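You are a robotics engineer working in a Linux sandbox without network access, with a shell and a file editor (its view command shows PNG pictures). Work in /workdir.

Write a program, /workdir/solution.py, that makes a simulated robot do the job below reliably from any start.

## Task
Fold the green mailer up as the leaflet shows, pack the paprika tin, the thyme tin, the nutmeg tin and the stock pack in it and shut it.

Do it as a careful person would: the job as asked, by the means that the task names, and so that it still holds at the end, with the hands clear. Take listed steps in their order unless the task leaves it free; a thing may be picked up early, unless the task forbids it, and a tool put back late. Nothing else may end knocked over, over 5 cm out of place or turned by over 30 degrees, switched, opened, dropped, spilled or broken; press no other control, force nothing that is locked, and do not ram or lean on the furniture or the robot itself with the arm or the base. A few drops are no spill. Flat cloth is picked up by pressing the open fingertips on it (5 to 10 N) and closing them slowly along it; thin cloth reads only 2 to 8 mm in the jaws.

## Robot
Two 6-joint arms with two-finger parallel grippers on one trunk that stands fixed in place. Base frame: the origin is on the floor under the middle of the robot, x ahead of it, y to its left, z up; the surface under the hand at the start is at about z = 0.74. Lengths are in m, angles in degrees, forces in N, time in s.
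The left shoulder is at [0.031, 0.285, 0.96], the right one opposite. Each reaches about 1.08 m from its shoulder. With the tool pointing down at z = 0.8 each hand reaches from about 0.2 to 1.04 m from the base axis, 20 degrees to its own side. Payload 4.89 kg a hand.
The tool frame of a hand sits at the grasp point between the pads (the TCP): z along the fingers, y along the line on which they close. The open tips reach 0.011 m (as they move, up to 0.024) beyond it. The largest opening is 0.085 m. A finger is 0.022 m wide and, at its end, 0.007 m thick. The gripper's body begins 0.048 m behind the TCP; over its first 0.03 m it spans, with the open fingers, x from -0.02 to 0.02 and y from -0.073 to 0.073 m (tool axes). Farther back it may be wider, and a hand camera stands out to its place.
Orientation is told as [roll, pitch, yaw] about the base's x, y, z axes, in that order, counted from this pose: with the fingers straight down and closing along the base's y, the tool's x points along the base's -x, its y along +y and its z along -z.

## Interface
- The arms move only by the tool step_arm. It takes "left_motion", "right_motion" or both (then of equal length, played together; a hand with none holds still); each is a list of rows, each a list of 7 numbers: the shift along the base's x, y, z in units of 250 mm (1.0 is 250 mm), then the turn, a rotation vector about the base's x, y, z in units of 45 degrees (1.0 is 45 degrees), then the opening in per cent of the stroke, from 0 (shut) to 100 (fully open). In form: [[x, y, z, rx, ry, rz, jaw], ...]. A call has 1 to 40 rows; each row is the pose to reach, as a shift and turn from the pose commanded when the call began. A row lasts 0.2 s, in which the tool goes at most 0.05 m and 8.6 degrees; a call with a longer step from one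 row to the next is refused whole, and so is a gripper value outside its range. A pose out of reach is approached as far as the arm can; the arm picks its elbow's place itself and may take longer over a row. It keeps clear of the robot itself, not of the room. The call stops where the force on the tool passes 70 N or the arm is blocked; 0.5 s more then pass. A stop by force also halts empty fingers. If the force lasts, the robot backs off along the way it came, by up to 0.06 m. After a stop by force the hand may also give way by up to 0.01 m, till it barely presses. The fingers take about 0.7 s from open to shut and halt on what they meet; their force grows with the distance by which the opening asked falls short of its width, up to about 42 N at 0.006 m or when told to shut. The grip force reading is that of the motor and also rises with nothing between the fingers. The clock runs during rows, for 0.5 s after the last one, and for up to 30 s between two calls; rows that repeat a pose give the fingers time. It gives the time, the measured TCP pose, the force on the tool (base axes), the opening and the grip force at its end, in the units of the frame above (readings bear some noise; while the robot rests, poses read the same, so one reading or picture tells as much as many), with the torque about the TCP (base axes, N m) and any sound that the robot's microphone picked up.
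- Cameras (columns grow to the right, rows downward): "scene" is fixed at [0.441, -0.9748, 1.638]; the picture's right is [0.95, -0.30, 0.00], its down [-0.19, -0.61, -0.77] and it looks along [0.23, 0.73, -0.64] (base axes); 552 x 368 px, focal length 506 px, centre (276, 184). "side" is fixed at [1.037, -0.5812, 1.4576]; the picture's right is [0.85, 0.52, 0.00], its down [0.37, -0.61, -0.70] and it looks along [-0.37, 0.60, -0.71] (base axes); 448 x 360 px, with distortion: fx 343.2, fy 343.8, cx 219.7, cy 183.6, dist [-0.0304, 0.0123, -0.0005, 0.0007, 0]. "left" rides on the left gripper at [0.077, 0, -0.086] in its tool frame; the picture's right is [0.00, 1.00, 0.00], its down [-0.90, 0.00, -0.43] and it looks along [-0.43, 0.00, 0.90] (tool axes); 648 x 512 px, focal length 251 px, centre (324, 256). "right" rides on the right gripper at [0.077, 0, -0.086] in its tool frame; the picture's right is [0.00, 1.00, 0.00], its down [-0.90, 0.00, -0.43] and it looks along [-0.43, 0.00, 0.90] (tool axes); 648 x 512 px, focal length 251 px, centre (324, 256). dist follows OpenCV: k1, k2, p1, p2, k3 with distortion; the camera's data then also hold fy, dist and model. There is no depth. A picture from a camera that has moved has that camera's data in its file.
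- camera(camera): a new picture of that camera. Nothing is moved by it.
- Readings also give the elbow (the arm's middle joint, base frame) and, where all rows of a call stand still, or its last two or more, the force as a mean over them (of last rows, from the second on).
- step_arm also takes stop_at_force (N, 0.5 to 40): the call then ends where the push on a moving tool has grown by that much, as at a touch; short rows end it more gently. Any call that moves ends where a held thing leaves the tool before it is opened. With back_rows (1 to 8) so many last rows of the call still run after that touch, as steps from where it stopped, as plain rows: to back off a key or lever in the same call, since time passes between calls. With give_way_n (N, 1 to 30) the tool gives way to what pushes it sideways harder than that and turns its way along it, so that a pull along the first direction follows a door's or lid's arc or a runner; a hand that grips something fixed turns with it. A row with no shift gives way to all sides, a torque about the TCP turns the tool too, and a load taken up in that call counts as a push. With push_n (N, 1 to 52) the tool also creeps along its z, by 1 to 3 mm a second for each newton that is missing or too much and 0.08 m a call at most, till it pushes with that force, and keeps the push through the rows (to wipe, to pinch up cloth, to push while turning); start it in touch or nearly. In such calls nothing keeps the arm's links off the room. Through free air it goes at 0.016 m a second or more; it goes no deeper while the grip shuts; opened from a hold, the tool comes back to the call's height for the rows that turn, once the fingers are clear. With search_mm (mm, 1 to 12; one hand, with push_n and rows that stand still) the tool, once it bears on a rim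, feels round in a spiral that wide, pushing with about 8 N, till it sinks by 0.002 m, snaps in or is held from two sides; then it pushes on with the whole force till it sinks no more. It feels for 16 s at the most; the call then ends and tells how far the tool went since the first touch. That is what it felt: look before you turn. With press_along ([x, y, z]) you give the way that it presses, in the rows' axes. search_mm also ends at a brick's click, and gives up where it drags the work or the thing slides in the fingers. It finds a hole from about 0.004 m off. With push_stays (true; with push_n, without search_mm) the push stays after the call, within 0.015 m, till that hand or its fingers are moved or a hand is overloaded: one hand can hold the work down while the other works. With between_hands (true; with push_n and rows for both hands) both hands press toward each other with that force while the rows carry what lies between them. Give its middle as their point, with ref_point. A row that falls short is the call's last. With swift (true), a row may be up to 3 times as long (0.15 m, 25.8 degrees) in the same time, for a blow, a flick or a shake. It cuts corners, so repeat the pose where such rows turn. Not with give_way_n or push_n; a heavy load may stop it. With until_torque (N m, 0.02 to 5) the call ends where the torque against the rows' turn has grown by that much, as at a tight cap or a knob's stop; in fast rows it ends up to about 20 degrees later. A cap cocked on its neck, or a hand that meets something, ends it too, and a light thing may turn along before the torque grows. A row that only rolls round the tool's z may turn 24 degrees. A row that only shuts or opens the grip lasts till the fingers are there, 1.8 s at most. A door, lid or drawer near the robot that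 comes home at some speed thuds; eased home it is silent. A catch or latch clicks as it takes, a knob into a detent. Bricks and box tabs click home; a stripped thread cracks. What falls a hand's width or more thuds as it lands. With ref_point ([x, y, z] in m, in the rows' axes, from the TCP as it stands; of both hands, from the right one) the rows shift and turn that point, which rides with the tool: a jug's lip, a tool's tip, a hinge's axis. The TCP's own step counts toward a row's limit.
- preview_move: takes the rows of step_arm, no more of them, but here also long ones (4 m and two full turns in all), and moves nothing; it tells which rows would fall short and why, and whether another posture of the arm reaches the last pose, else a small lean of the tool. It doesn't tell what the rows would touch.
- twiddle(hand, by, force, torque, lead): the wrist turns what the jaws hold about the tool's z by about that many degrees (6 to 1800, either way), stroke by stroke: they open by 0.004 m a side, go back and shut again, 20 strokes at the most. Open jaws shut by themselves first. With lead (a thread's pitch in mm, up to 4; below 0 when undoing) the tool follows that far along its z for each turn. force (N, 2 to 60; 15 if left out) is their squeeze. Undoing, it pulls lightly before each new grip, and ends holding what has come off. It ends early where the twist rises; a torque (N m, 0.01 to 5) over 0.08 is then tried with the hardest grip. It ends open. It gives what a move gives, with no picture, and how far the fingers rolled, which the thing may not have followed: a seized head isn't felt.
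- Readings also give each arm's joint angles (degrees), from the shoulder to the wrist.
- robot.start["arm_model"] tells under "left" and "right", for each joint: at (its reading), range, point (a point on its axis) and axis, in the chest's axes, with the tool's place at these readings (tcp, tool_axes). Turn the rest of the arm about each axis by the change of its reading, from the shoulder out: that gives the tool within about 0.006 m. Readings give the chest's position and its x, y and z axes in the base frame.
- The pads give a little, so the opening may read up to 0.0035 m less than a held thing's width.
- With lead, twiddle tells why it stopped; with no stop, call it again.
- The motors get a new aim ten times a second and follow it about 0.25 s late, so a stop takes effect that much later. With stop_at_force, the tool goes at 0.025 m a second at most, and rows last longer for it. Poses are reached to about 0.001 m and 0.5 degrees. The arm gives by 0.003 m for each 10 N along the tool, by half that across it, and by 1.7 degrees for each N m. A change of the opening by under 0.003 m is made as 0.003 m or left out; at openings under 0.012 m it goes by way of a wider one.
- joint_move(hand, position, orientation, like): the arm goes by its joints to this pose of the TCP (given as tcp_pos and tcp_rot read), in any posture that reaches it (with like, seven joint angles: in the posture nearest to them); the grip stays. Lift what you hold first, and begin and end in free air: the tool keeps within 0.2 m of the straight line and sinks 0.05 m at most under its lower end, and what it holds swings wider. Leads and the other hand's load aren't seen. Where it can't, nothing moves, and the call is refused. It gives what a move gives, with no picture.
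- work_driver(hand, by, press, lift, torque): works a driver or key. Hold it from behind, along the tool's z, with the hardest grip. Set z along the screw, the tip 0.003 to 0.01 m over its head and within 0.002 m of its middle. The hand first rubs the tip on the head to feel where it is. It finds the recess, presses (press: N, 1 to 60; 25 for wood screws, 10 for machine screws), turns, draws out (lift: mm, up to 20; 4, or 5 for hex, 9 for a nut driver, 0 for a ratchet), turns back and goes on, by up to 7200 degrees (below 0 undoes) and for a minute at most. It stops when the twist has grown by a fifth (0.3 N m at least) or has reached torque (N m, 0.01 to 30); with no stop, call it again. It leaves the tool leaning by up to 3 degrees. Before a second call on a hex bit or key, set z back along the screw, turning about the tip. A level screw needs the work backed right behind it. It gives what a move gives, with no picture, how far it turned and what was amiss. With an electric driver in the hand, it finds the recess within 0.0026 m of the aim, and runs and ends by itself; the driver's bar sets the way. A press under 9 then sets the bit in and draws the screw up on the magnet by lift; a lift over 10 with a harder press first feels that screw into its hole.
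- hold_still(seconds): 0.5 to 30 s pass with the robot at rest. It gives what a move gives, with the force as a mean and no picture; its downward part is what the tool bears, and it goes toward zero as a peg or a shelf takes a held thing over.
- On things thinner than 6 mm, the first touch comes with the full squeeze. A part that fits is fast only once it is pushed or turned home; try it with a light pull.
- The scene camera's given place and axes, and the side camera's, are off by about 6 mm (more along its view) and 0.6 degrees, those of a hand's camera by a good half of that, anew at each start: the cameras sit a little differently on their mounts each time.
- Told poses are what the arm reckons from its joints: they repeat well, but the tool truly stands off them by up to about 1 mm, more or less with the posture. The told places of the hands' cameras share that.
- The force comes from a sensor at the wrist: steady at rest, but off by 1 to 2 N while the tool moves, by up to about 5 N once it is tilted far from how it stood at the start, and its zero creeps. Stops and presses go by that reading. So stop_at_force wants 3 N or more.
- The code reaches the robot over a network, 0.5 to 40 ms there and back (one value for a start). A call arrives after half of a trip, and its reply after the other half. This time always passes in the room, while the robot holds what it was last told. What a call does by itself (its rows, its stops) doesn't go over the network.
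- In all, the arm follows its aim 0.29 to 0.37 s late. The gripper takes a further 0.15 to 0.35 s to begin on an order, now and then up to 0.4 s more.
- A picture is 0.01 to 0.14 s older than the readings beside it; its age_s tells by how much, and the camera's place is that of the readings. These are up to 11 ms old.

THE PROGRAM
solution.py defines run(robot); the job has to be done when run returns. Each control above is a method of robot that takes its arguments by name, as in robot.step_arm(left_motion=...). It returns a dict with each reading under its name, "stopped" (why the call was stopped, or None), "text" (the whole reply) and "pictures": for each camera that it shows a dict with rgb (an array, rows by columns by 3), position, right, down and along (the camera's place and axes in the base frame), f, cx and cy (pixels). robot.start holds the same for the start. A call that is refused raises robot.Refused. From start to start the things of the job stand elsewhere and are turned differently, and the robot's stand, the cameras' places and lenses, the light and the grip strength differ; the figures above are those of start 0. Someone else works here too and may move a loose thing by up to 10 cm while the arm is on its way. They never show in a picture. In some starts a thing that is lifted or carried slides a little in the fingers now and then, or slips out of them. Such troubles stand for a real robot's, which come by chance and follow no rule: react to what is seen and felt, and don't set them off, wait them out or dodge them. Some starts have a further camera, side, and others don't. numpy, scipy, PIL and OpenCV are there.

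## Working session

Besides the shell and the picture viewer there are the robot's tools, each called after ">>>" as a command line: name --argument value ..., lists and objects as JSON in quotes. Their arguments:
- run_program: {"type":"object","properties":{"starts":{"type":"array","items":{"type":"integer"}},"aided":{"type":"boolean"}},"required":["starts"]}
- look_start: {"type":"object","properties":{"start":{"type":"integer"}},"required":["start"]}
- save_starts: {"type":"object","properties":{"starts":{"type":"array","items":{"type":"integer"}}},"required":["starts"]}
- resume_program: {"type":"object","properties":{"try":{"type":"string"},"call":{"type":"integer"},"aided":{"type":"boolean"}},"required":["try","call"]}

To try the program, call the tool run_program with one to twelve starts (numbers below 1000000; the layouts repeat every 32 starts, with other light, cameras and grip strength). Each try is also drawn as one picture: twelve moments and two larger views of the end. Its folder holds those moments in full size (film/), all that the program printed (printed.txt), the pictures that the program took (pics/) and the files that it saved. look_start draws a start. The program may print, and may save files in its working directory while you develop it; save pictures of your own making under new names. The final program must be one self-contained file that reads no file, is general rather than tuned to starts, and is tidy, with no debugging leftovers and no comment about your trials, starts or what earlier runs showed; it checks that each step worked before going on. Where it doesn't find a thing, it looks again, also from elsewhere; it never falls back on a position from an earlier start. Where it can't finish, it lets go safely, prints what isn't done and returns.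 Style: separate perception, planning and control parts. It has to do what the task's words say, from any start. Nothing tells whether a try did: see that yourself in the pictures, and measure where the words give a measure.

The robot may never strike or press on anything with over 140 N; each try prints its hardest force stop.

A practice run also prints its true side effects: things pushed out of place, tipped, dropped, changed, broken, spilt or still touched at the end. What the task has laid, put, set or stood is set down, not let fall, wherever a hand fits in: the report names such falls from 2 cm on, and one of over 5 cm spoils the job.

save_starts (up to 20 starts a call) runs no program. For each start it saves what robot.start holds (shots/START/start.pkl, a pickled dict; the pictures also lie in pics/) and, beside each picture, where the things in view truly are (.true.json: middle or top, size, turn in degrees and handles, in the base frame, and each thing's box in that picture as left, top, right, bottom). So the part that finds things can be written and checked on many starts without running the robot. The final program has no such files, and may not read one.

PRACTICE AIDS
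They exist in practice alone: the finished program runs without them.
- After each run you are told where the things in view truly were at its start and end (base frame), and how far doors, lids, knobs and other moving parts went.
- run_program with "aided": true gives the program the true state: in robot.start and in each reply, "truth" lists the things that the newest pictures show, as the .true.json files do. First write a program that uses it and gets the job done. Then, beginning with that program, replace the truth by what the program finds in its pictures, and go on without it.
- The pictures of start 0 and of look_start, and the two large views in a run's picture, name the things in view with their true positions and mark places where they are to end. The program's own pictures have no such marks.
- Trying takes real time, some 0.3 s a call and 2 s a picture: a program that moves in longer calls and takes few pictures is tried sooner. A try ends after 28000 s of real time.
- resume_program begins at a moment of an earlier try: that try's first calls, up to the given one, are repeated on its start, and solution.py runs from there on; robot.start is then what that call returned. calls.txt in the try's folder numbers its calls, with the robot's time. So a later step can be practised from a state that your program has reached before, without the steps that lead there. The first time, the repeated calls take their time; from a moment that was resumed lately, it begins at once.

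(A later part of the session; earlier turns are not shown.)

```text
truly, parts that move: green mailer left inner wall turns from 90 (shut) to 0 (open) degrees: 0 at the start, 0 to 100 on the way, 84.8 at the end; green mailer left wall top turns from 90 (shut) to 0 (open) degrees: 0 at the start, 0 to 99.6 on the way, 94.5 at the end; green mailer left front ear turns from 90 (shut) to 0 (open) degrees: -0 at the start, -46.9 to 153.4 on the way, 89.5 at the end; green mailer left outer wall turns from 90 (shut) to 0 (open) degrees: -0 at the start, -0.1 to 90.4 on the way, 89.6 at the end; green mailer right front ear turns from 90 (shut) to 0 (open) degrees: -0 at the start, -46.9 to 151.8 on the way, 89.5 at the end; green mailer left back ear turns from 90 (shut) to 0 (open) degrees: 0 at the start, -37.6 to 152.2 on the way, 89.5 at the end; green mailer right wall top turns from 90 (shut) to 0 (open) degrees: 0 at the start, 0 to 99 on the way, 93.7 at the end; green mailer right outer wall turns from 90 (shut) to 0 (open) degrees: -0 at the start, -0 to 90.5 on the way, 89.5 at the end
all done

start 70: the program ran to its end; ended at 749 s after 423 calls; force stops 0; side effects: none; picture: runs/049_start70/film.png
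truly, at the start (base frame, m): green mailer middle [0.636, -0.02, 0.741], turned -102.0 degrees; paprika tin middle [0.558, 0.21, 0.75], turned -25.0 degrees; green mailer inside top [0.64, -0.021, 0.743], turned -102.0 degrees; thyme tin middle [0.858, 0.229, 0.75], turned -97.0 degrees; nutmeg tin middle [0.565, -0.318, 0.75], turned -62.0 degrees; stock pack middle [0.808, -0.33, 0.749], turned 10.0 degrees; green mailer right inner wall middle [0.595, -0.213, 0.741], turned to 0.0 degrees (shut 90.0, open 0.0); green mailer right wall top middle [0.601, -0.182, 0.741], turned to 0.0 degrees (shut 90.0, open 0.0); green mailer right back ear middle [0.694, -0.162, 0.741], turned to 0.0 degrees (shut 90.0, open 0.0); green mailer left inner wall middle [0.678, 0.172, 0.741], turned to 0.0 degrees (shut 90.0, open 0.0); green mailer left front ear middle [0.578, 0.121, 0.741], turned to -0.0 degrees (shut 90.0, open 0.0); green mailer left wall top middle [0.671, 0.141, 0.741], turned to 0.0 degrees (shut 90.0, open 0.0); green mailer right lid wing middle [0.784, -0.168, 0.741], turned to 0.0 degrees (shut 90.0, open 0.0); green mailer right outer wall middle [0.608, -0.15, 0.741], turned to -0.0 degrees (shut 90.0, open 0.0); green mailer left outer wall middle [0.664, 0.109, 0.741], turned to -0.0 degrees (shut 90.0, open 0.0); green mailer left back ear middle [0.747, 0.085, 0.741], turned to 0.0 degrees (shut 90.0, open 0.0)
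truly, at the end (base frame, m): green mailer middle [0.635, -0.014, 0.741], turned -85.0 degrees; paprika tin middle [0.653, 0.044, 0.753], turned -24.0 degrees; green mailer inside top [0.639, -0.014, 0.743], turned -85.0 degrees; thyme tin middle [0.617, -0.003, 0.753], turned -92.0 degrees; nutmeg tin middle [0.623, -0.073, 0.753], turned -57.0 degrees; stock pack middle [0.669, -0.032, 0.752], turned 95.0 degrees; green mailer right wall top middle [0.644, -0.114, 0.8], turned to 85.7 degrees (shut 90.0, open 0.0); green mailer left wall top middle [0.626, 0.086, 0.799], turned to 93.5 degrees (shut 90.0, open 0.0); green mailer right front ear middle [0.611, -0.117, 0.77], turned to 89.5 degrees (shut 90.0, open 0.0); green mailer right outer wall middle [0.644, -0.117, 0.771], turned to 89.5 degrees (shut 90.0, open 0.0); green mailer left outer wall middle [0.626, 0.089, 0.771], turned to 89.5 degrees (shut 90.0, open 0.0); green mailer right lid wing middle [0.642, -0.105, 0.778], turned to 93.0 degrees (shut 90.0, open 0.0); green mailer right inner wall middle [0.644, -0.11, 0.771], turned to 93.5 degrees (shut 90.0, open 0.0); green mailer left lid wing middle [0.626, 0.076, 0.778], turned to 93.9 degrees (shut 90.0, open 0.0); green mailer left inner wall middle [0.626, 0.082, 0.771], turned to 85.8 degrees (shut 90.0, open 0.0); green mailer left front ear middle [0.593, 0.083, 0.77], turned to 89.5 degrees (shut 90.0, open 0.0)
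truly, parts that move: green mailer right inner wall turns from 90 (shut) to 0 (open) degrees: 0 at the start, 0 to 107.7 on the way, 93.5 at the end; green mailer right wall top turns from 90 (shut) to 0 (open) degrees: 0 at the start, 0 to 99.3 on the way, 85.7 at the end; green mailer right back ear turns from 90 (shut) to 0 (open) degrees: 0 at the start, -44.9 to 149.8 on the way, 89.5 at the end; green mailer left inner wall turns from 90 (shut) to 0 (open) degrees: 0 at the start, 0 to 109.7 on the way, 85.8 at the end; green mailer left front ear turns from 90 (shut) to 0 (open) degrees: -0 at the start, -45.5 to 154.2 on the way, 89.5 at the end; green mailer left wall top turns from 90 (shut) to 0 (open) degrees: 0 at the start, -0.1 to 99.4 on the way, 93.5 at the end; green mailer right lid wing turns from 90 (shut) to 0 (open) degrees: 0 at the start, 0 to 158.5 on the way, 93 at the end; green mailer right outer wall turns from 90 (shut) to 0 (open) degrees: -0 at the start, -0 to 90.5 on the way, 89.5 at the end
all done

start 71: the program ran to its end; ended at 812 s after 438 calls; force stops 0; side effects: none; picture: runs/049_start71/film.png
truly, at the start (base frame, m): green mailer middle [0.681, 0.026, 0.741], turned -91.0 degrees; paprika tin middle [0.855, 0.3, 0.75], turned 45.0 degrees; green mailer inside top [0.685, 0.026, 0.743], turned -91.0 degrees; thyme tin middle [0.575, 0.287, 0.75], turned 45.0 degrees; nutmeg tin middle [0.837, -0.286, 0.75], turned -82.0 degrees; stock pack middle [0.758, -0.273, 0.749], turned 1.0 degrees; green mailer right inner wall middle [0.677, -0.171, 0.741], turned to 0.0 degrees (shut 90.0, open 0.0); green mailer right wall top middle [0.677, -0.139, 0.741], turned to 0.0 degrees (shut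 90.0, open 0.0); green mailer right outer wall middle [0.678, -0.107, 0.741], turned to -0.0 degrees (shut 90.0, open 0.0); green mailer right front ear middle [0.591, -0.098, 0.741], turned to -0.0 degrees (shut 90.0, open 0.0); green mailer right back ear middle [0.765, -0.102, 0.741], turned to 0.0 degrees (shut 90.0, open 0.0); green mailer left inner wall middle [0.685, 0.223, 0.741], turned to 0.0 degrees (shut 90.0, open 0.0); green mailer left front ear middle [0.597, 0.154, 0.741], turned to -0.0 degrees (shut 90.0, open 0.0); green mailer left wall top middle [0.684, 0.191, 0.741], turned to 0.0 degrees (shut 90.0, open 0.0); green mailer left outer wall middle [0.683, 0.158, 0.741], turned to -0.0 degrees (shut 90.0, open 0.0); green mailer right lid wing middle [0.854, -0.091, 0.741], turned to 0.0 degrees (shut 90.0, open 0.0)
truly, at the end (base frame, m): green mailer middle [0.636, -0.014, 0.741], turned -85.0 degrees; paprika tin middle [0.654, 0.044, 0.753], turned 48.0 degrees; green mailer inside top [0.64, -0.014, 0.743], turned -85.0 degrees; thyme tin middle [0.617, -0.003, 0.753], turned 50.0 degrees; nutmeg tin middle [0.624, -0.073, 0.753], turned -75.0 degrees; stock pack middle [0.671, -0.034, 0.752], turned 96.0 degrees; green mailer right wall top middle [0.645, -0.114, 0.8], turned to 83.7 degrees (shut 90.0, open 0.0); green mailer left wall top middle [0.627, 0.086, 0.799], turned to 94.0 degrees (shut 90.0, open 0.0); green mailer right front ear middle [0.612, -0.117, 0.77], turned to 89.5 degrees (shut 90.0, open 0.0); green mailer right outer wall middle [0.645, -0.117, 0.771], turned to 89.6 degrees (shut 90.0, open 0.0); green mailer left outer wall middle [0.626, 0.089, 0.771], turned to 89.5 degrees (shut 90.0, open 0.0); green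 mailer right lid wing middle [0.643, -0.105, 0.778], turned to 92.2 degrees (shut 90.0, open 0.0); green mailer right inner wall middle [0.644, -0.11, 0.772], turned to 95.6 degrees (shut 90.0, open 0.0); green mailer left lid wing middle [0.627, 0.076, 0.778], turned to 94.0 degrees (shut 90.0, open 0.0); green mailer left inner wall middle [0.627, 0.082, 0.771], turned to 85.3 degrees (shut 90.0, open 0.0); green mailer left front ear middle [0.594, 0.083, 0.77], turned to 89.5 degrees (shut 90.0, open 0.0)
truly, parts that move: green mailer right inner wall turns from 90 (shut) to 0 (open) degrees: 0 at the start, -0.1 to 109 on the way, 95.6 at the end; green mailer right wall top turns from 90 (shut) to 0 (open) degrees: 0 at the start, 0 to 99 on the way, 83.7 at the end; green mailer right outer wall turns from 90 (shut) to 0 (open) degrees: -0 at the start, -0 to 90.4 on the way, 89.6 at the end; green mailer right front ear turns from 90 (shut) to 0 (open) degrees: -0 at the start, -51.2 to 151.7 on the way, 89.5 at the end; green mailer right back ear turns from 90 (shut) to 0 (open) degrees: 0 at the start, -42.1 to 151.6 on the way, 89.5 at the end; green mailer left inner wall turns from 90 (shut) to 0 (open) degrees: 0 at the start, 0 to 108.9 on the way, 85.3 at the end; green mailer left front ear turns from 90 (shut) to 0 (open) degrees: -0 at the start, -51.2 to 153.1 on the way, 89.5 at the end; green mailer left wall top turns from 90 (shut) to 0 (open) degrees: 0 at the start, 0 to 99.4 on the way, 94 at the end
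all done

start 73: the program ran to its end; ended at 806 s after 451 calls; force stops 0; side effects: none; picture: runs/049_start73/film.png
truly, at the start (base frame, m): green mailer middle [0.667, 0.089, 0.741], turned -95.0 degrees; paprika tin middle [0.6, 0.404, 0.75], turned 120.0 degrees; green mailer inside top [0.671, 0.089, 0.743], turned -95.0 degrees; thyme tin middle [0.693, 0.385, 0.75], turned 71.0 degrees; nutmeg tin middle [0.603, -0.247, 0.75], turned -148.0 degrees; stock pack middle [0.75, -0.261, 0.749], turned 89.0 degrees; green mailer left front ear middle [0.592, 0.223, 0.741], turned to -0.0 degrees (shut 90.0, open 0.0); green mailer left inner wall middle [0.685, 0.285, 0.741], turned to 0.0 degrees (shut 90.0, open 0.0); green mailer left wall top middle [0.682, 0.253, 0.741], turned to 0.0 degrees (shut 90.0, open 0.0); green mailer left outer wall middle [0.679, 0.221, 0.741], turned to -0.0 degrees (shut 90.0, open 0.0); green mailer right front ear middle [0.568, -0.028, 0.741], turned to -0.0 degrees (shut 90.0, open 0.0); green mailer right inner wall middle [0.648, -0.107, 0.741], turned to 0.0 degrees (shut 90.0, open 0.0); green mailer right wall top middle [0.651, -0.075, 0.741], turned to 0.0 degrees (shut 90.0, open 0.0); green mailer right outer wall middle [0.654, -0.043, 0.741], turned to -0.0 degrees (shut 90.0, open 0.0); green mailer front wall middle [0.579, 0.098, 0.741], turned to 0.0 degrees (shut 90.0, open 0.0); green mailer left back ear middle [0.765, 0.206, 0.741], turned to 0.0 degrees (shut 90.0, open 0.0)
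truly, at the end (base frame, m): green mailer middle [0.642, -0.013, 0.741], turned -85.0 degrees; paprika tin middle [0.661, 0.047, 0.753], turned 119.0 degrees; green mailer inside top [0.646, -0.013, 0.743], turned -85.0 degrees; thyme tin middle [0.625, 0.0, 0.753], turned 43.0 degrees; nutmeg tin middle [0.63, -0.069, 0.753], turned -148.0 degrees; stock pack middle [0.677, -0.031, 0.752], turned 95.0 degrees; green mailer right wall top middle [0.65, -0.113, 0.799], turned to 93.7 degrees (shut 90.0, open 0.0); green mailer left wall top middle [0.633, 0.087, 0.8], turned to 89.8 degrees (shut 90.0, open 0.0); green mailer right front ear middle [0.617, -0.116, 0.77], turned to 89.5 degrees (shut 90.0, open 0.0); green mailer right outer wall middle [0.651, -0.116, 0.771], turned to 89.5 degrees (shut 90.0, open 0.0); green mailer left outer wall middle [0.633, 0.09, 0.771], turned to 89.5 degrees (shut 90.0, open 0.0); green mailer right lid wing middle [0.649, -0.103, 0.778], turned to 94.0 degrees (shut 90.0, open 0.0); green mailer right inner wall middle [0.65, -0.109, 0.771], turned to 85.6 degrees (shut 90.0, open 0.0); green mailer left lid wing middle [0.633, 0.077, 0.778], turned to 93.1 degrees (shut 90.0, open 0.0); green mailer left inner wall middle [0.633, 0.083, 0.771], turned to 89.5 degrees (shut 90.0, open 0.0); green mailer left front ear middle [0.6, 0.084, 0.77], turned to 89.5 degrees (shut 90.0, open 0.0)
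truly, parts that move: green mailer left front ear turns from 90 (shut) to 0 (open) degrees: -0 at the start, -48.2 to 153.3 on the way, 89.5 at the end; green mailer left inner wall turns from 90 (shut) to 0 (open) degrees: 0 at the start, 0 to 110.7 on the way, 89.5 at the end; green mailer left wall top turns from 90 (shut) to 0 (open) degrees: 0 at the start, 0 to 99.5 on the way, 89.8 at the end; green mailer left outer wall turns from 90 (shut) to 0 (open) degrees: -0 at the start, -0.1 to 90.4 on the way, 89.5 at the end; green mailer right front ear turns from 90 (shut) to 0 (open) degrees: -0 at the start, -48.2 to 154 on the way, 89.5 at the end; green mailer right inner wall turns from 90 (shut) to 0 (open) degrees: 0 at the start, 0 to 107.5 on the way, 85.6 at the end; green mailer right wall top turns from 90 (shut) to 0 (open) degrees: 0 at the start, 0 to 99.2 on the way, 93.7 at the end; green mailer right outer wall turns from 90 (shut) to 0 (open) degrees: -0 at the start, -0 to 90.5 on the way, 89.5 at the end
all done

start 74: the program ran to its end; ended at 766 s after 430 calls; force stops 0; side effects: none; picture: runs/049_start74/film.png
truly, at the start (base frame, m): green mailer middle [0.72, -0.1, 0.741], turned -89.0 degrees; paprika tin middle [0.82, 0.151, 0.75], turned 67.0 degrees; green mailer inside top [0.724, -0.099, 0.743], turned -89.0 degrees; thyme tin middle [0.646, 0.351, 0.75], turned -100.0 degrees; nutmeg tin middle [0.881, -0.372, 0.75], turned -138.0 degrees; stock pack middle [0.629, -0.368, 0.749], turned 143.0 degrees; green mailer right inner wall middle [0.725, -0.296, 0.741], turned to 0.0 degrees (shut 90.0, open 0.0); green mailer right wall top middle [0.724, -0.264, 0.741], turned to 0.0 degrees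 (shut 90.0, open 0.0); green mailer right front ear middle [0.637, -0.228, 0.741], turned to -0.0 degrees (shut 90.0, open 0.0); green mailer right outer wall middle [0.724, -0.232, 0.741], turned to -0.0 degrees (shut 90.0, open 0.0); green mailer left front ear middle [0.63, 0.024, 0.741], turned to -0.0 degrees (shut 90.0, open 0.0); green mailer right back ear middle [0.81, -0.223, 0.741], turned to 0.0 degrees (shut 90.0, open 0.0); green mailer left inner wall middle [0.715, 0.097, 0.741], turned to 0.0 degrees (shut 90.0, open 0.0); green mailer left wall top middle [0.716, 0.065, 0.741], turned to 0.0 degrees (shut 90.0, open 0.0); green mailer left outer wall middle [0.717, 0.033, 0.741], turned to -0.0 degrees (shut 90.0, open 0.0); green mailer front wall middle [0.632, -0.102, 0.741], turned to 0.0 degrees (shut 90.0, open 0.0)
truly, at the end (base frame, m): green mailer middle [0.65, -0.012, 0.741], turned -84.0 degrees; paprika tin middle [0.67, 0.046, 0.753], turned 67.0 degrees; green mailer inside top [0.654, -0.012, 0.743], turned -84.0 degrees; thyme tin middle [0.632, -0.002, 0.753], turned -75.0 degrees; nutmeg tin middle [0.639, -0.071, 0.753], turned -129.0 degrees; stock pack middle [0.685, -0.031, 0.752], turned 96.0 degrees; green mailer right wall top middle [0.66, -0.112, 0.8], turned to 86.6 degrees (shut 90.0, open 0.0); green mailer left wall top middle [0.64, 0.087, 0.799], turned to 93.9 degrees (shut 90.0, open 0.0); green mailer right outer wall middle [0.661, -0.115, 0.771], turned to 89.5 degrees (shut 90.0, open 0.0); green mailer left outer wall middle [0.64, 0.091, 0.771], turned to 89.5 degrees (shut 90.0, open 0.0); green mailer right lid wing middle [0.659, -0.102, 0.778], turned to 95.4 degrees (shut 90.0, open 0.0); green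 mailer right inner wall middle [0.66, -0.108, 0.771], turned to 92.7 degrees (shut 90.0, open 0.0); green mailer left lid wing middle [0.641, 0.078, 0.778], turned to 93.1 degrees (shut 90.0, open 0.0); green mailer left inner wall middle [0.641, 0.084, 0.771], turned to 85.4 degrees (shut 90.0, open 0.0); green mailer left back ear middle [0.673, 0.09, 0.769], turned to 89.5 degrees (shut 90.0, open 0.0); green mailer left front ear middle [0.607, 0.084, 0.769], turned to 89.5 degrees (shut 90.0, open 0.0)
truly, parts that move: green mailer right inner wall turns from 90 (shut) to 0 (open) degrees: 0 at the start, 0 to 109.2 on the way, 92.7 at the end; green mailer right wall top turns from 90 (shut) to 0 (open) degrees: 0 at the start, 0 to 99 on the way, 86.6 at the end; green mailer right front ear turns from 90 (shut) to 0 (open) degrees: -0 at the start, -44.9 to 153.3 on the way, 89.5 at the end; green mailer right outer wall turns from 90 (shut) to 0 (open) degrees: -0 at the start, -0 to 90.5 on the way, 89.5 at the end; green mailer left front ear turns from 90 (shut) to 0 (open) degrees: -0 at the start, -44.9 to 154.4 on the way, 89.5 at the end; green mailer right back ear turns from 90 (shut) to 0 (open) degrees: 0 at the start, -38.8 to 150 on the way, 89.5 at the end; green mailer left inner wall turns from 90 (shut) to 0 (open) degrees: 0 at the start, 0 to 109.6 on the way, 85.4 at the end; green mailer left wall top turns from 90 (shut) to 0 (open) degrees: 0 at the start, 0 to 99.5 on the way, 93.9 at the end
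all done

start 77: the program ran to its end; ended at 818 s after 437 calls; force stops 0; side effects: none; picture: runs/049_start77/film.png
truly, at the start (base frame, m): green mailer middle [0.696, -0.03, 0.741], turned -128.0 degrees; paprika tin middle [0.641, 0.216, 0.75], turned -92.0 degrees; green mailer inside top [0.699, -0.033, 0.743], turned -128.0 degrees; thyme tin middle [0.735, 0.257, 0.75], turned -122.0 degrees; nutmeg tin middle [0.656, -0.389, 0.75], turned -13.0 degrees; stock pack middle [0.926, -0.356, 0.749], turned 78.0 degrees; green mailer right inner wall middle [0.575, -0.185, 0.741], turned to 0.0 degrees (shut 90.0, open 0.0); green mailer right wall top middle [0.595, -0.16, 0.741], turned to 0.0 degrees (shut 90.0, open 0.0); green mailer right outer wall middle [0.615, -0.135, 0.741], turned to -0.0 degrees (shut 90.0, open 0.0); green mailer right back ear middle [0.687, -0.183, 0.741], turned to 0.0 degrees (shut 90.0, open 0.0); green mailer front wall middle [0.627, 0.024, 0.741], turned to 0.0 degrees (shut 90.0, open 0.0); green mailer right front ear middle [0.55, -0.076, 0.741], turned to -0.0 degrees (shut 90.0, open 0.0); green mailer left front ear middle [0.706, 0.122, 0.741], turned to -0.0 degrees (shut 90.0, open 0.0); green mailer right lid wing middle [0.765, -0.228, 0.741], turned to 0.0 degrees (shut 90.0, open 0.0); green mailer left outer wall middle [0.778, 0.074, 0.741], turned to -0.0 degrees (shut 90.0, open 0.0); green mailer left wall top middle [0.798, 0.099, 0.741], turned to 0.0 degrees (shut 90.0, open 0.0)
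truly, at the end (base frame, m): green mailer middle [0.648, -0.014, 0.741], turned -85.0 degrees; paprika tin middle [0.668, 0.045, 0.753], turned -88.0 degrees; green mailer inside top [0.652, -0.014, 0.743], turned -85.0 degrees; thyme tin middle [0.629, -0.002, 0.753], turned -116.0 degrees; nutmeg tin middle [0.638, -0.071, 0.753], turned -4.0 degrees; stock pack middle [0.684, -0.032, 0.752], turned 95.0 degrees; green mailer right wall top middle [0.656, -0.114, 0.799], turned to 92.4 degrees (shut 90.0, open 0.0); green mailer left wall top middle [0.639, 0.086, 0.799], turned to 94.2 degrees (shut 90.0, open 0.0); green mailer right front ear middle [0.623, -0.117, 0.77], turned to 89.5 degrees (shut 90.0, open 0.0); green mailer right outer wall middle [0.657, -0.117, 0.771], turned to 89.5 degrees (shut 90.0, open 0.0); green mailer left outer wall middle [0.639, 0.089, 0.771], turned to 89.5 degrees (shut 90.0, open 0.0); green mailer right lid wing middle [0.655, -0.105, 0.778], turned to 93.4 degrees (shut 90.0, open 0.0); green mailer right inner wall middle [0.656, -0.11, 0.771], turned to 86.9 degrees (shut 90.0, open 0.0); green mailer left lid wing middle [0.639, 0.076, 0.778], turned to 93.7 degrees (shut 90.0, open 0.0); green mailer left inner wall middle [0.639, 0.082, 0.77], turned to 85.1 degrees (shut 90.0, open 0.0); green mailer left front ear middle [0.606, 0.083, 0.77], turned to 89.5 degrees (shut 90.0, open 0.0)
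truly, parts that move: green mailer right inner wall turns from 90 (shut) to 0 (open) degrees: 0 at the start, 0 to 107.1 on the way, 86.9 at the end; green mailer right wall top turns from 90 (shut) to 0 (open) degrees: 0 at the start, 0 to 99.1 on the way, 92.4 at the end; green mailer right outer wall turns from 90 (shut) to 0 (open) degrees: -0 at the start, -0 to 90.5 on the way, 89.5 at the end; green mailer right back ear turns from 90 (shut) to 0 (open) degrees: 0 at the start, -40.1 to 151.8 on the way, 89.5 at the end; green mailer front wall turns from 90 (shut) to 0 (open) degrees: 0 at the start, -3.3 to 151.7 on the way, 89.3 at the end; green mailer right front ear turns from 90 (shut) to 0 (open) degrees: -0 at the start, -47.7 to 152.7 on the way, 89.5 at the end; green mailer left front ear turns from 90 (shut) to 0 (open) degrees: -0 at the start, -47.7 to 152.5 on the way, 89.5 at the end; green mailer right lid wing turns from 90 (shut) to 0 (open) degrees: 0 at the start, 0 to 159 on the way, 93.4 at the end
all done

start 78: the program ran to its end; ended at 751 s after 427 calls; force stops 0; side effects: none; picture: runs/049_start78/film.png
truly, at the start (base frame, m): green mailer middle [0.71, 0.018, 0.741], turned -121.0 degrees; paprika tin middle [0.64, 0.329, 0.75], turned 25.0 degrees; green mailer inside top [0.713, 0.016, 0.743], turned -121.0 degrees; thyme tin middle [0.848, 0.297, 0.75], turned -127.0 degrees; nutmeg tin middle [0.601, -0.328, 0.75], turned -151.0 degrees; stock pack middle [0.819, -0.312, 0.749], turned -124.0 degrees; green mailer left front ear middle [0.7, 0.171, 0.741], turned to -0.0 degrees (shut 90.0, open 0.0); green mailer front wall middle [0.634, 0.063, 0.741], turned to 0.0 degrees (shut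 90.0, open 0.0); green mailer right inner wall middle [0.609, -0.151, 0.741], turned to 0.0 degrees (shut 90.0, open 0.0); green mailer left outer wall middle [0.778, 0.132, 0.741], turned to -0.0 degrees (shut 90.0, open 0.0); green mailer right back ear middle [0.719, -0.135, 0.741], turned to 0.0 degrees (shut 90.0, open 0.0); green mailer left wall top middle [0.795, 0.159, 0.741], turned to 0.0 degrees (shut 90.0, open 0.0); green mailer right lid wing middle [0.802, -0.17, 0.741], turned to 0.0 degrees (shut 90.0, open 0.0); green mailer left inner wall middle [0.811, 0.187, 0.741], turned to 0.0 degrees (shut 90.0, open 0.0); green mailer right wall top middle [0.625, -0.123, 0.741], turned to 0.0 degrees (shut 90.0, open 0.0); green mailer right outer wall middle [0.642, -0.096, 0.741], turned to -0.0 degrees (shut 90.0, open 0.0)
truly, at the end (base frame, m): green mailer middle [0.636, -0.013, 0.741], turned -85.0 degrees; paprika tin middle [0.654, 0.045, 0.753], turned 30.0 degrees; green mailer inside top [0.64, -0.013, 0.743], turned -85.0 degrees; thyme tin middle [0.618, -0.003, 0.753], turned -122.0 degrees; nutmeg tin middle [0.624, -0.072, 0.753], turned -147.0 degrees; stock pack middle [0.671, -0.032, 0.752], turned -85.0 degrees; green mailer right wall top middle [0.646, -0.113, 0.8], turned to 86.8 degrees (shut 90.0, open 0.0); green mailer left wall top middle [0.627, 0.087, 0.799], turned to 94.0 degrees (shut 90.0, open 0.0); green mailer right front ear middle [0.613, -0.116, 0.77], turned to 89.5 degrees (shut 90.0, open 0.0); green mailer right outer wall middle [0.646, -0.116, 0.771], turned to 89.5 degrees (shut 90.0, open 0.0); green mailer left outer wall middle [0.627, 0.09, 0.771], turned to 89.5 degrees (shut 90.0, open 0.0); green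 mailer right lid wing middle [0.644, -0.103, 0.778], turned to 95.0 degrees (shut 90.0, open 0.0); green mailer right inner wall middle [0.645, -0.109, 0.771], turned to 92.5 degrees (shut 90.0, open 0.0); green mailer left lid wing middle [0.627, 0.077, 0.778], turned to 95.4 degrees (shut 90.0, open 0.0); green mailer left inner wall middle [0.628, 0.083, 0.771], turned to 85.3 degrees (shut 90.0, open 0.0); green mailer left front ear middle [0.594, 0.084, 0.77], turned to 89.5 degrees (shut 90.0, open 0.0)
truly, parts that move: green mailer left front ear turns from 90 (shut) to 0 (open) degrees: -0 at the start, -50 to 152.8 on the way, 89.5 at the end; green mailer front wall turns from 90 (shut) to 0 (open) degrees: 0 at the start, -3.3 to 152.4 on the way, 89.2 at the end; green mailer right inner wall turns from 90 (shut) to 0 (open) degrees: 0 at the start, 0 to 109.7 on the way, 92.5 at the end; green mailer left outer wall turns from 90 (shut) to 0 (open) degrees: -0 at the start, -0.1 to 90.4 on the way, 89.5 at the end; green mailer right back ear turns from 90 (shut) to 0 (open) degrees: 0 at the start, -40.4 to 150.4 on the way, 89.5 at the end; green mailer left wall top turns from 90 (shut) to 0 (open) degrees: 0 at the start, 0 to 99.6 on the way, 94 at the end; green mailer right lid wing turns from 90 (shut) to 0 (open) degrees: 0 at the start, 0 to 161 on the way, 95 at the end; green mailer left inner wall turns from 90 (shut) to 0 (open) degrees: 0 at the start, 0 to 109.5 on the way, 85.3 at the end
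all done

start 81: the program ran to its end; ended at 764 s after 414 calls; force stops 0; side effects: none; picture: runs/049_start81/film.png
truly, at the start (base frame, m): green mailer middle [0.695, -0.025, 0.741], turned -58.0 degrees; paprika tin middle [0.671, 0.335, 0.75], turned 65.0 degrees; green mailer inside top [0.698, -0.023, 0.743], turned -58.0 degrees; thyme tin middle [0.944, 0.266, 0.75], turned 47.0 degrees; nutmeg tin middle [0.903, -0.204, 0.75], turned -68.0 degrees; stock pack middle [0.651, -0.399, 0.749], turned 140.0 degrees; green mailer left inner wall middle [0.592, 0.142, 0.741], turned to 0.0 degrees (shut 90.0, open 0.0); green mailer right front ear middle [0.687, -0.178, 0.741], turned to -0.0 degrees (shut 90.0, open 0.0); green mailer left wall top middle [0.609, 0.115, 0.741], turned to 0.0 degrees (shut 90.0, open 0.0); green mailer front wall middle [0.62, -0.071, 0.741], turned to 0.0 degrees (shut 90.0, open 0.0); green mailer left outer wall middle [0.626, 0.088, 0.741], turned to -0.0 degrees (shut 90.0, open 0.0); green mailer left back ear middle [0.703, 0.128, 0.741], turned to 0.0 degrees (shut 90.0, open 0.0); green mailer right outer wall middle [0.764, -0.138, 0.741], turned to -0.0 degrees (shut 90.0, open 0.0); green mailer left front ear middle [0.555, 0.037, 0.741], turned to -0.0 degrees (shut 90.0, open 0.0); green mailer right wall top middle [0.781, -0.166, 0.741], turned to 0.0 degrees (shut 90.0, open 0.0); green mailer right inner wall middle [0.798, -0.193, 0.741], turned to 0.0 degrees (shut 90.0, open 0.0)
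truly, at the end (base frame, m): green mailer middle [0.649, -0.012, 0.741], turned -85.0 degrees; paprika tin middle [0.669, 0.047, 0.753], turned 66.0 degrees; green mailer inside top [0.653, -0.012, 0.743], turned -85.0 degrees; thyme tin middle [0.631, -0.001, 0.753], turned 51.0 degrees; nutmeg tin middle [0.639, -0.069, 0.753], turned -57.0 degrees; stock pack middle [0.684, -0.029, 0.752], turned 95.0 degrees; green mailer right wall top middle [0.658, -0.112, 0.799], turned to 93.3 degrees (shut 90.0, open 0.0); green mailer left wall top middle [0.64, 0.088, 0.799], turned to 93.6 degrees (shut 90.0, open 0.0); green mailer right front ear middle [0.625, -0.115, 0.77], turned to 89.5 degrees (shut 90.0, open 0.0); green mailer right outer wall middle [0.659, -0.115, 0.771], turned to 89.5 degrees (shut 90.0, open 0.0); green mailer left outer wall middle [0.64, 0.091, 0.771], turned to 89.5 degrees (shut 90.0, open 0.0); green mailer right lid wing middle [0.657, -0.102, 0.778], turned to 93.9 degrees (shut 90.0, open 0.0); green mailer right inner wall middle [0.658, -0.108, 0.771], turned to 86.0 degrees (shut 90.0, open 0.0); green mailer left lid wing middle [0.641, 0.078, 0.778], turned to 93.8 degrees (shut 90.0, open 0.0); green mailer left inner wall middle [0.64, 0.084, 0.771], turned to 85.7 degrees (shut 90.0, open 0.0); green mailer left front ear middle [0.607, 0.085, 0.77], turned to 89.5 degrees (shut 90.0, open 0.0)
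truly, parts that move: green mailer left inner wall turns from 90 (shut) to 0 (open) degrees: 0 at the start, 0 to 109.7 on the way, 85.7 at the end; green mailer right front ear turns from 90 (shut) to 0 (open) degrees: -0 at the start, -45.9 to 154 on the way, 89.5 at the end; green mailer left wall top turns from 90 (shut) to 0 (open) degrees: 0 at the start, 0 to 99.7 on the way, 93.6 at the end; green mailer front wall turns from 90 (shut) to 0 (open) degrees: 0 at the start, -3.4 to 151.3 on the way, 89.3 at the end; green mailer left outer wall turns from 90 (shut) to 0 (open) degrees: -0 at the start, -0.1 to 90.4 on the way, 89.5 at the end; green mailer left back ear turns from 90 (shut) to 0 (open) degrees: 0 at the start, -43.3 to 151.3 on the way, 89.5 at the end; green mailer right outer wall turns from 90 (shut) to 0 (open) degrees: -0 at the start, -0 to 90.5 on the way, 89.5 at the end; green mailer left front ear turns from 90 (shut) to 0 (open) degrees: -0 at the start, -45.9 to 153 on the way, 89.5 at the end
all done

start 84: the program ran to its end; ended at 813 s after 467 calls; force stops 0; side effects: none; picture: runs/049_start84/film.png
truly, at the start (base frame, m): green mailer middle [0.832, 0.029, 0.741], turned 49.0 degrees; paprika tin middle [0.683, 0.393, 0.75], turned -156.0 degrees; green mailer inside top [0.829, 0.032, 0.743], turned 49.0 degrees; thyme tin middle [0.861, 0.284, 0.75], turned -82.0 degrees; nutmeg tin middle [0.797, -0.22, 0.75], turned 45.0 degrees; stock pack middle [0.649, -0.065, 0.749], turned 42.0 degrees; green mailer right lid wing middle [0.774, 0.23, 0.741], turned to 0.0 degrees (shut 90.0, open 0.0); green mailer tuck flap middle [0.638, 0.198, 0.741], turned to -0.0 degrees (shut 90.0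, open 0.0); green mailer lid middle [0.701, 0.144, 0.741], turned to -0.0 degrees (shut 90.0, open 0.0); green mailer right back ear middle [0.85, 0.181, 0.741], turned to 0.0 degrees (shut 90.0, open 0.0); green mailer back wall middle [0.766, 0.087, 0.741], turned to -0.0 degrees (shut 90.0, open 0.0); green mailer left inner wall middle [0.703, -0.119, 0.741], turned to 0.0 degrees (shut 90.0, open 0.0); green mailer left lid wing middle [0.625, 0.059, 0.741], turned to 0.0 degrees (shut 90.0, open 0.0); green mailer right wall top middle [0.94, 0.154, 0.741], turned to 0.0 degrees (shut 90.0, open 0.0); green mailer right outer wall middle [0.919, 0.129, 0.741], turned to -0.0 degrees (shut 90.0, open 0.0); green mailer left wall top middle [0.724, -0.095, 0.741], turned to 0.0 degrees (shut 90.0, open 0.0)
truly, at the end (base frame, m): green mailer middle [0.699, -0.013, 0.741], turned -85.0 degrees; paprika tin middle [0.717, 0.046, 0.753], turned -150.0 degrees; green mailer inside top [0.703, -0.012, 0.743], turned -85.0 degrees; thyme tin middle [0.682, 0.0, 0.753], turned -79.0 degrees; nutmeg tin middle [0.686, -0.07, 0.753], turned 50.0 degrees; stock pack middle [0.734, -0.03, 0.752], turned 95.0 degrees; green mailer right wall top middle [0.708, -0.113, 0.799], turned to 93.4 degrees (shut 90.0, open 0.0); green mailer left wall top middle [0.691, 0.087, 0.799], turned to 92.4 degrees (shut 90.0, open 0.0); green mailer right front ear middle [0.674, -0.115, 0.77], turned to 89.5 degrees (shut 90.0, open 0.0); green mailer right outer wall middle [0.708, -0.116, 0.771], turned to 89.5 degrees (shut 90.0, open 0.0); green mailer left outer wall middle [0.691, 0.09, 0.771], turned to 89.5 degrees (shut 90.0, open 0.0); green mailer right lid wing middle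 [0.706, -0.103, 0.778], turned to 95.0 degrees (shut 90.0, open 0.0); green mailer right inner wall middle [0.707, -0.109, 0.771], turned to 85.8 degrees (shut 90.0, open 0.0); green mailer left lid wing middle [0.692, 0.077, 0.778], turned to 94.2 degrees (shut 90.0, open 0.0); green mailer left inner wall middle [0.692, 0.083, 0.771], turned to 86.9 degrees (shut 90.0, open 0.0); green mailer left front ear middle [0.658, 0.084, 0.77], turned to 89.5 degrees (shut 90.0, open 0.0)
truly, parts that move: green mailer right lid wing turns from 90 (shut) to 0 (open) degrees: 0 at the start, 0 to 161.9 on the way, 95 at the end; green mailer tuck flap turns from 90 (shut) to 0 (open) degrees: -0 at the start, -0 to 109.7 on the way, 89.9 at the end; green mailer lid turns from 90 (shut) to 0 (open) degrees: -0 at the start, -0.6 to 89.7 on the way, 89.7 at the end; green mailer right back ear turns from 90 (shut) to 0 (open) degrees: 0 at the start, -34.7 to 152.1 on the way, 89.5 at the end; green mailer back wall turns from 90 (shut) to 0 (open) degrees: -0 at the start, -0.2 to 150 on the way, 90.8 at the end; green mailer left inner wall turns from 90 (shut) to 0 (open) degrees: 0 at the start, 0 to 109.8 on the way, 86.9 at the end; green mailer left lid wing turns from 90 (shut) to 0 (open) degrees: 0 at the start, 0 to 160.5 on the way, 94.2 at the end; green mailer right wall top turns from 90 (shut) to 0 (open) degrees: 0 at the start, 0 to 98.9 on the way, 93.4 at the end
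all done

start 87: the program ran to its end; ended at 785 s after 427 calls; force stops 0; side effects: none; picture: runs/049_start87/film.png
truly, at the start (base frame, m): green mailer middle [0.738, 0.135, 0.741], turned -69.0 degrees; paprika tin middle [0.63, 0.438, 0.75], turned 107.0 degrees; green mailer inside top [0.741, 0.136, 0.743], turned -69.0 degrees; thyme tin middle [0.596, 0.348, 0.75], turned -169.0 degrees; nutmeg tin middle [0.784, -0.256, 0.75], turned 37.0 degrees; stock pack middle [0.843, -0.163, 0.749], turned -139.0 degrees; green mailer right front ear middle [0.702, -0.014, 0.741], turned to -0.0 degrees (shut 90.0, open 0.0); green mailer right inner wall middle [0.808, -0.049, 0.741], turned to 0.0 degrees (shut 90.0, open 0.0); green mailer right wall top middle [0.797, -0.019, 0.741], turned to 0.0 degrees (shut 90.0, open 0.0); green mailer right outer wall middle [0.785, 0.011, 0.741], turned to -0.0 degrees (shut 90.0, open 0.0); green mailer left front ear middle [0.612, 0.221, 0.741], turned to -0.0 degrees (shut 90.0, open 0.0); green mailer front wall middle [0.656, 0.103, 0.741], turned to 0.0 degrees (shut 90.0, open 0.0); green mailer left inner wall middle [0.667, 0.318, 0.741], turned to 0.0 degrees (shut 90.0, open 0.0); green mailer left wall top middle [0.679, 0.288, 0.741], turned to 0.0 degrees (shut 90.0, open 0.0); green mailer left outer wall middle [0.69, 0.258, 0.741], turned to -0.0 degrees (shut 90.0, open 0.0); green mailer right back ear middle [0.864, 0.048, 0.741], turned to 0.0 degrees (shut 90.0, open 0.0)
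truly, at the end (base frame, m): green mailer middle [0.643, -0.014, 0.741], turned -85.0 degrees; paprika tin middle [0.664, 0.044, 0.753], turned 115.0 degrees; green mailer inside top [0.647, -0.013, 0.743], turned -85.0 degrees; thyme tin middle [0.625, -0.002, 0.753], turned -164.0 degrees; nutmeg tin middle [0.631, -0.071, 0.753], turned 44.0 degrees; stock pack middle [0.677, -0.031, 0.752], turned -85.0 degrees; green mailer right wall top middle [0.652, -0.114, 0.799], turned to 93.6 degrees (shut 90.0, open 0.0); green mailer left wall top middle [0.634, 0.086, 0.799], turned to 93.4 degrees (shut 90.0, open 0.0); green mailer right front ear middle [0.619, -0.116, 0.77], turned to 89.5 degrees (shut 90.0, open 0.0); green mailer right outer wall middle [0.652, -0.117, 0.771], turned to 89.5 degrees (shut 90.0, open 0.0); green mailer left outer wall middle [0.634, 0.089, 0.771], turned to 89.5 degrees (shut 90.0, open 0.0); green mailer right lid wing middle [0.65, -0.104, 0.778], turned to 94.5 degrees (shut 90.0, open 0.0); green mailer right inner wall middle [0.651, -0.11, 0.771], turned to 85.7 degrees (shut 90.0, open 0.0); green mailer left lid wing middle [0.635, 0.077, 0.778], turned to 93.0 degrees (shut 90.0, open 0.0); green mailer left inner wall middle [0.635, 0.082, 0.771], turned to 85.8 degrees (shut 90.0, open 0.0); green mailer left front ear middle [0.601, 0.083, 0.77], turned to 89.5 degrees (shut 90.0, open 0.0)
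truly, parts that move: green mailer right front ear turns from 90 (shut) to 0 (open) degrees: -0 at the start, -44 to 153.8 on the way, 89.5 at the end; green mailer right inner wall turns from 90 (shut) to 0 (open) degrees: 0 at the start, -0.1 to 110.6 on the way, 85.7 at the end; green mailer right wall top turns from 90 (shut) to 0 (open) degrees: 0 at the start, 0 to 97.8 on the way, 93.6 at the end; green mailer right outer wall turns from 90 (shut) to 0 (open) degrees: -0 at the start, -0 to 91.6 on the way, 89.5 at the end; green mailer left front ear turns from 90 (shut) to 0 (open) degrees: -0 at the start, -44 to 154 on the way, 89.5 at the end; green mailer front wall turns from 90 (shut) to 0 (open) degrees: 0 at the start, -3.7 to 150.8 on the way, 89.3 at the end; green mailer left inner wall turns from 90 (shut) to 0 (open) degrees: 0 at the start, 0 to 110.3 on the way, 85.8 at the end; green mailer left wall top turns from 90 (shut) to 0 (open) degrees: 0 at the start, 0 to 99.5 on the way, 93.4 at the end
all done
```

```bash
cd /workdir; mkdir -p keep && cp -r src keep/src049 && ./build && cp solution.py keep/solution049.py
for d in runs/049_*; do echo "$d looks $(grep -c LOOK $d/log.txt) minag $(grep LOOK $d/log.txt | awk '{print $4}' | sort | head -1) again $(grep -c 'looked again' $d/log.txt) blocked $(grep -c '!! Bl' $d/log.txt) dropped $(grep -c '!! Dr' $d/log.txt) drags $(grep -c ' drag ' $d/log.txt) clicks $(grep heard $d/log.txt | sed 's/ *heard //' | tr '\n' '|') end $(grep 'shut_lid\|press_lid' $d/log.txt | grep -o ' L=[0-9]*' | tail -1) $(grep LOOK $d/log.txt | tail -2 | grep -o ' L=[0-9/]*' | tr -d '\n')"; done; grep -h '!!' runs/049_*/log.txt | sort | uniq -c
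```

```text
runs/049_start35 looks 26 minag 0.72 again 0 blocked 0 dropped 0 drags 0 clicks click, click|click, click| end  L=89  L=80/80 L=85/89
runs/049_start44 looks 29 minag 0.72 again 0 blocked 0 dropped 2 drags 0 clicks click, click|click, click| end  L=89  L=81/81 L=85/89
runs/049_start66 looks 25 minag 0.71 again 0 blocked 0 dropped 0 drags 0 clicks click, click|click, click| end  L=89  L=79/79 L=85/89
runs/049_start70 looks 25 minag 0.73 again 0 blocked 0 dropped 0 drags 0 clicks click, click|click, click| end  L=89  L=78/78 L=85/89
runs/049_start71 looks 25 minag 0.72 again 0 blocked 0 dropped 0 drags 0 clicks click, click|click, click| end  L=89  L=80/80 L=85/89
runs/049_start73 looks 27 minag 0.72 again 0 blocked 0 dropped 2 drags 0 clicks click, click|click, click| end  L=89  L=81/82 L=92/89
runs/049_start74 looks 26 minag 0.68 again 0 blocked 0 dropped 1 drags 0 clicks click, click|click, click| end  L=89  L=80/80 L=92/90
runs/049_start77 looks 26 minag 0.73 again 0 blocked 0 dropped 0 drags 0 clicks click, click|click, click| end  L=89  L=79/79 L=92/89
runs/049_start78 looks 26 minag 0.73 again 0 blocked 0 dropped 0 drags 0 clicks click, click|click, click| end  L=89  L=79/78 L=92/89
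runs/049_start81 looks 25 minag 0.74 again 0 blocked 0 dropped 0 drags 0 clicks click, click|click, click| end  L=90  L=81/81 L=85/90
runs/049_start84 looks 29 minag 0.67 again 0 blocked 0 dropped 0 drags 0 clicks click, click|click, click| end  L=90  L=78/78 L=85/90
runs/049_start87 looks 26 minag 0.63 again 0 blocked 0 dropped 0 drags 0 clicks click, click|click, click| end  L=89  L=78/78 L=92/89
      5    !! Dropped('a thing slipped out of the fingers')
```

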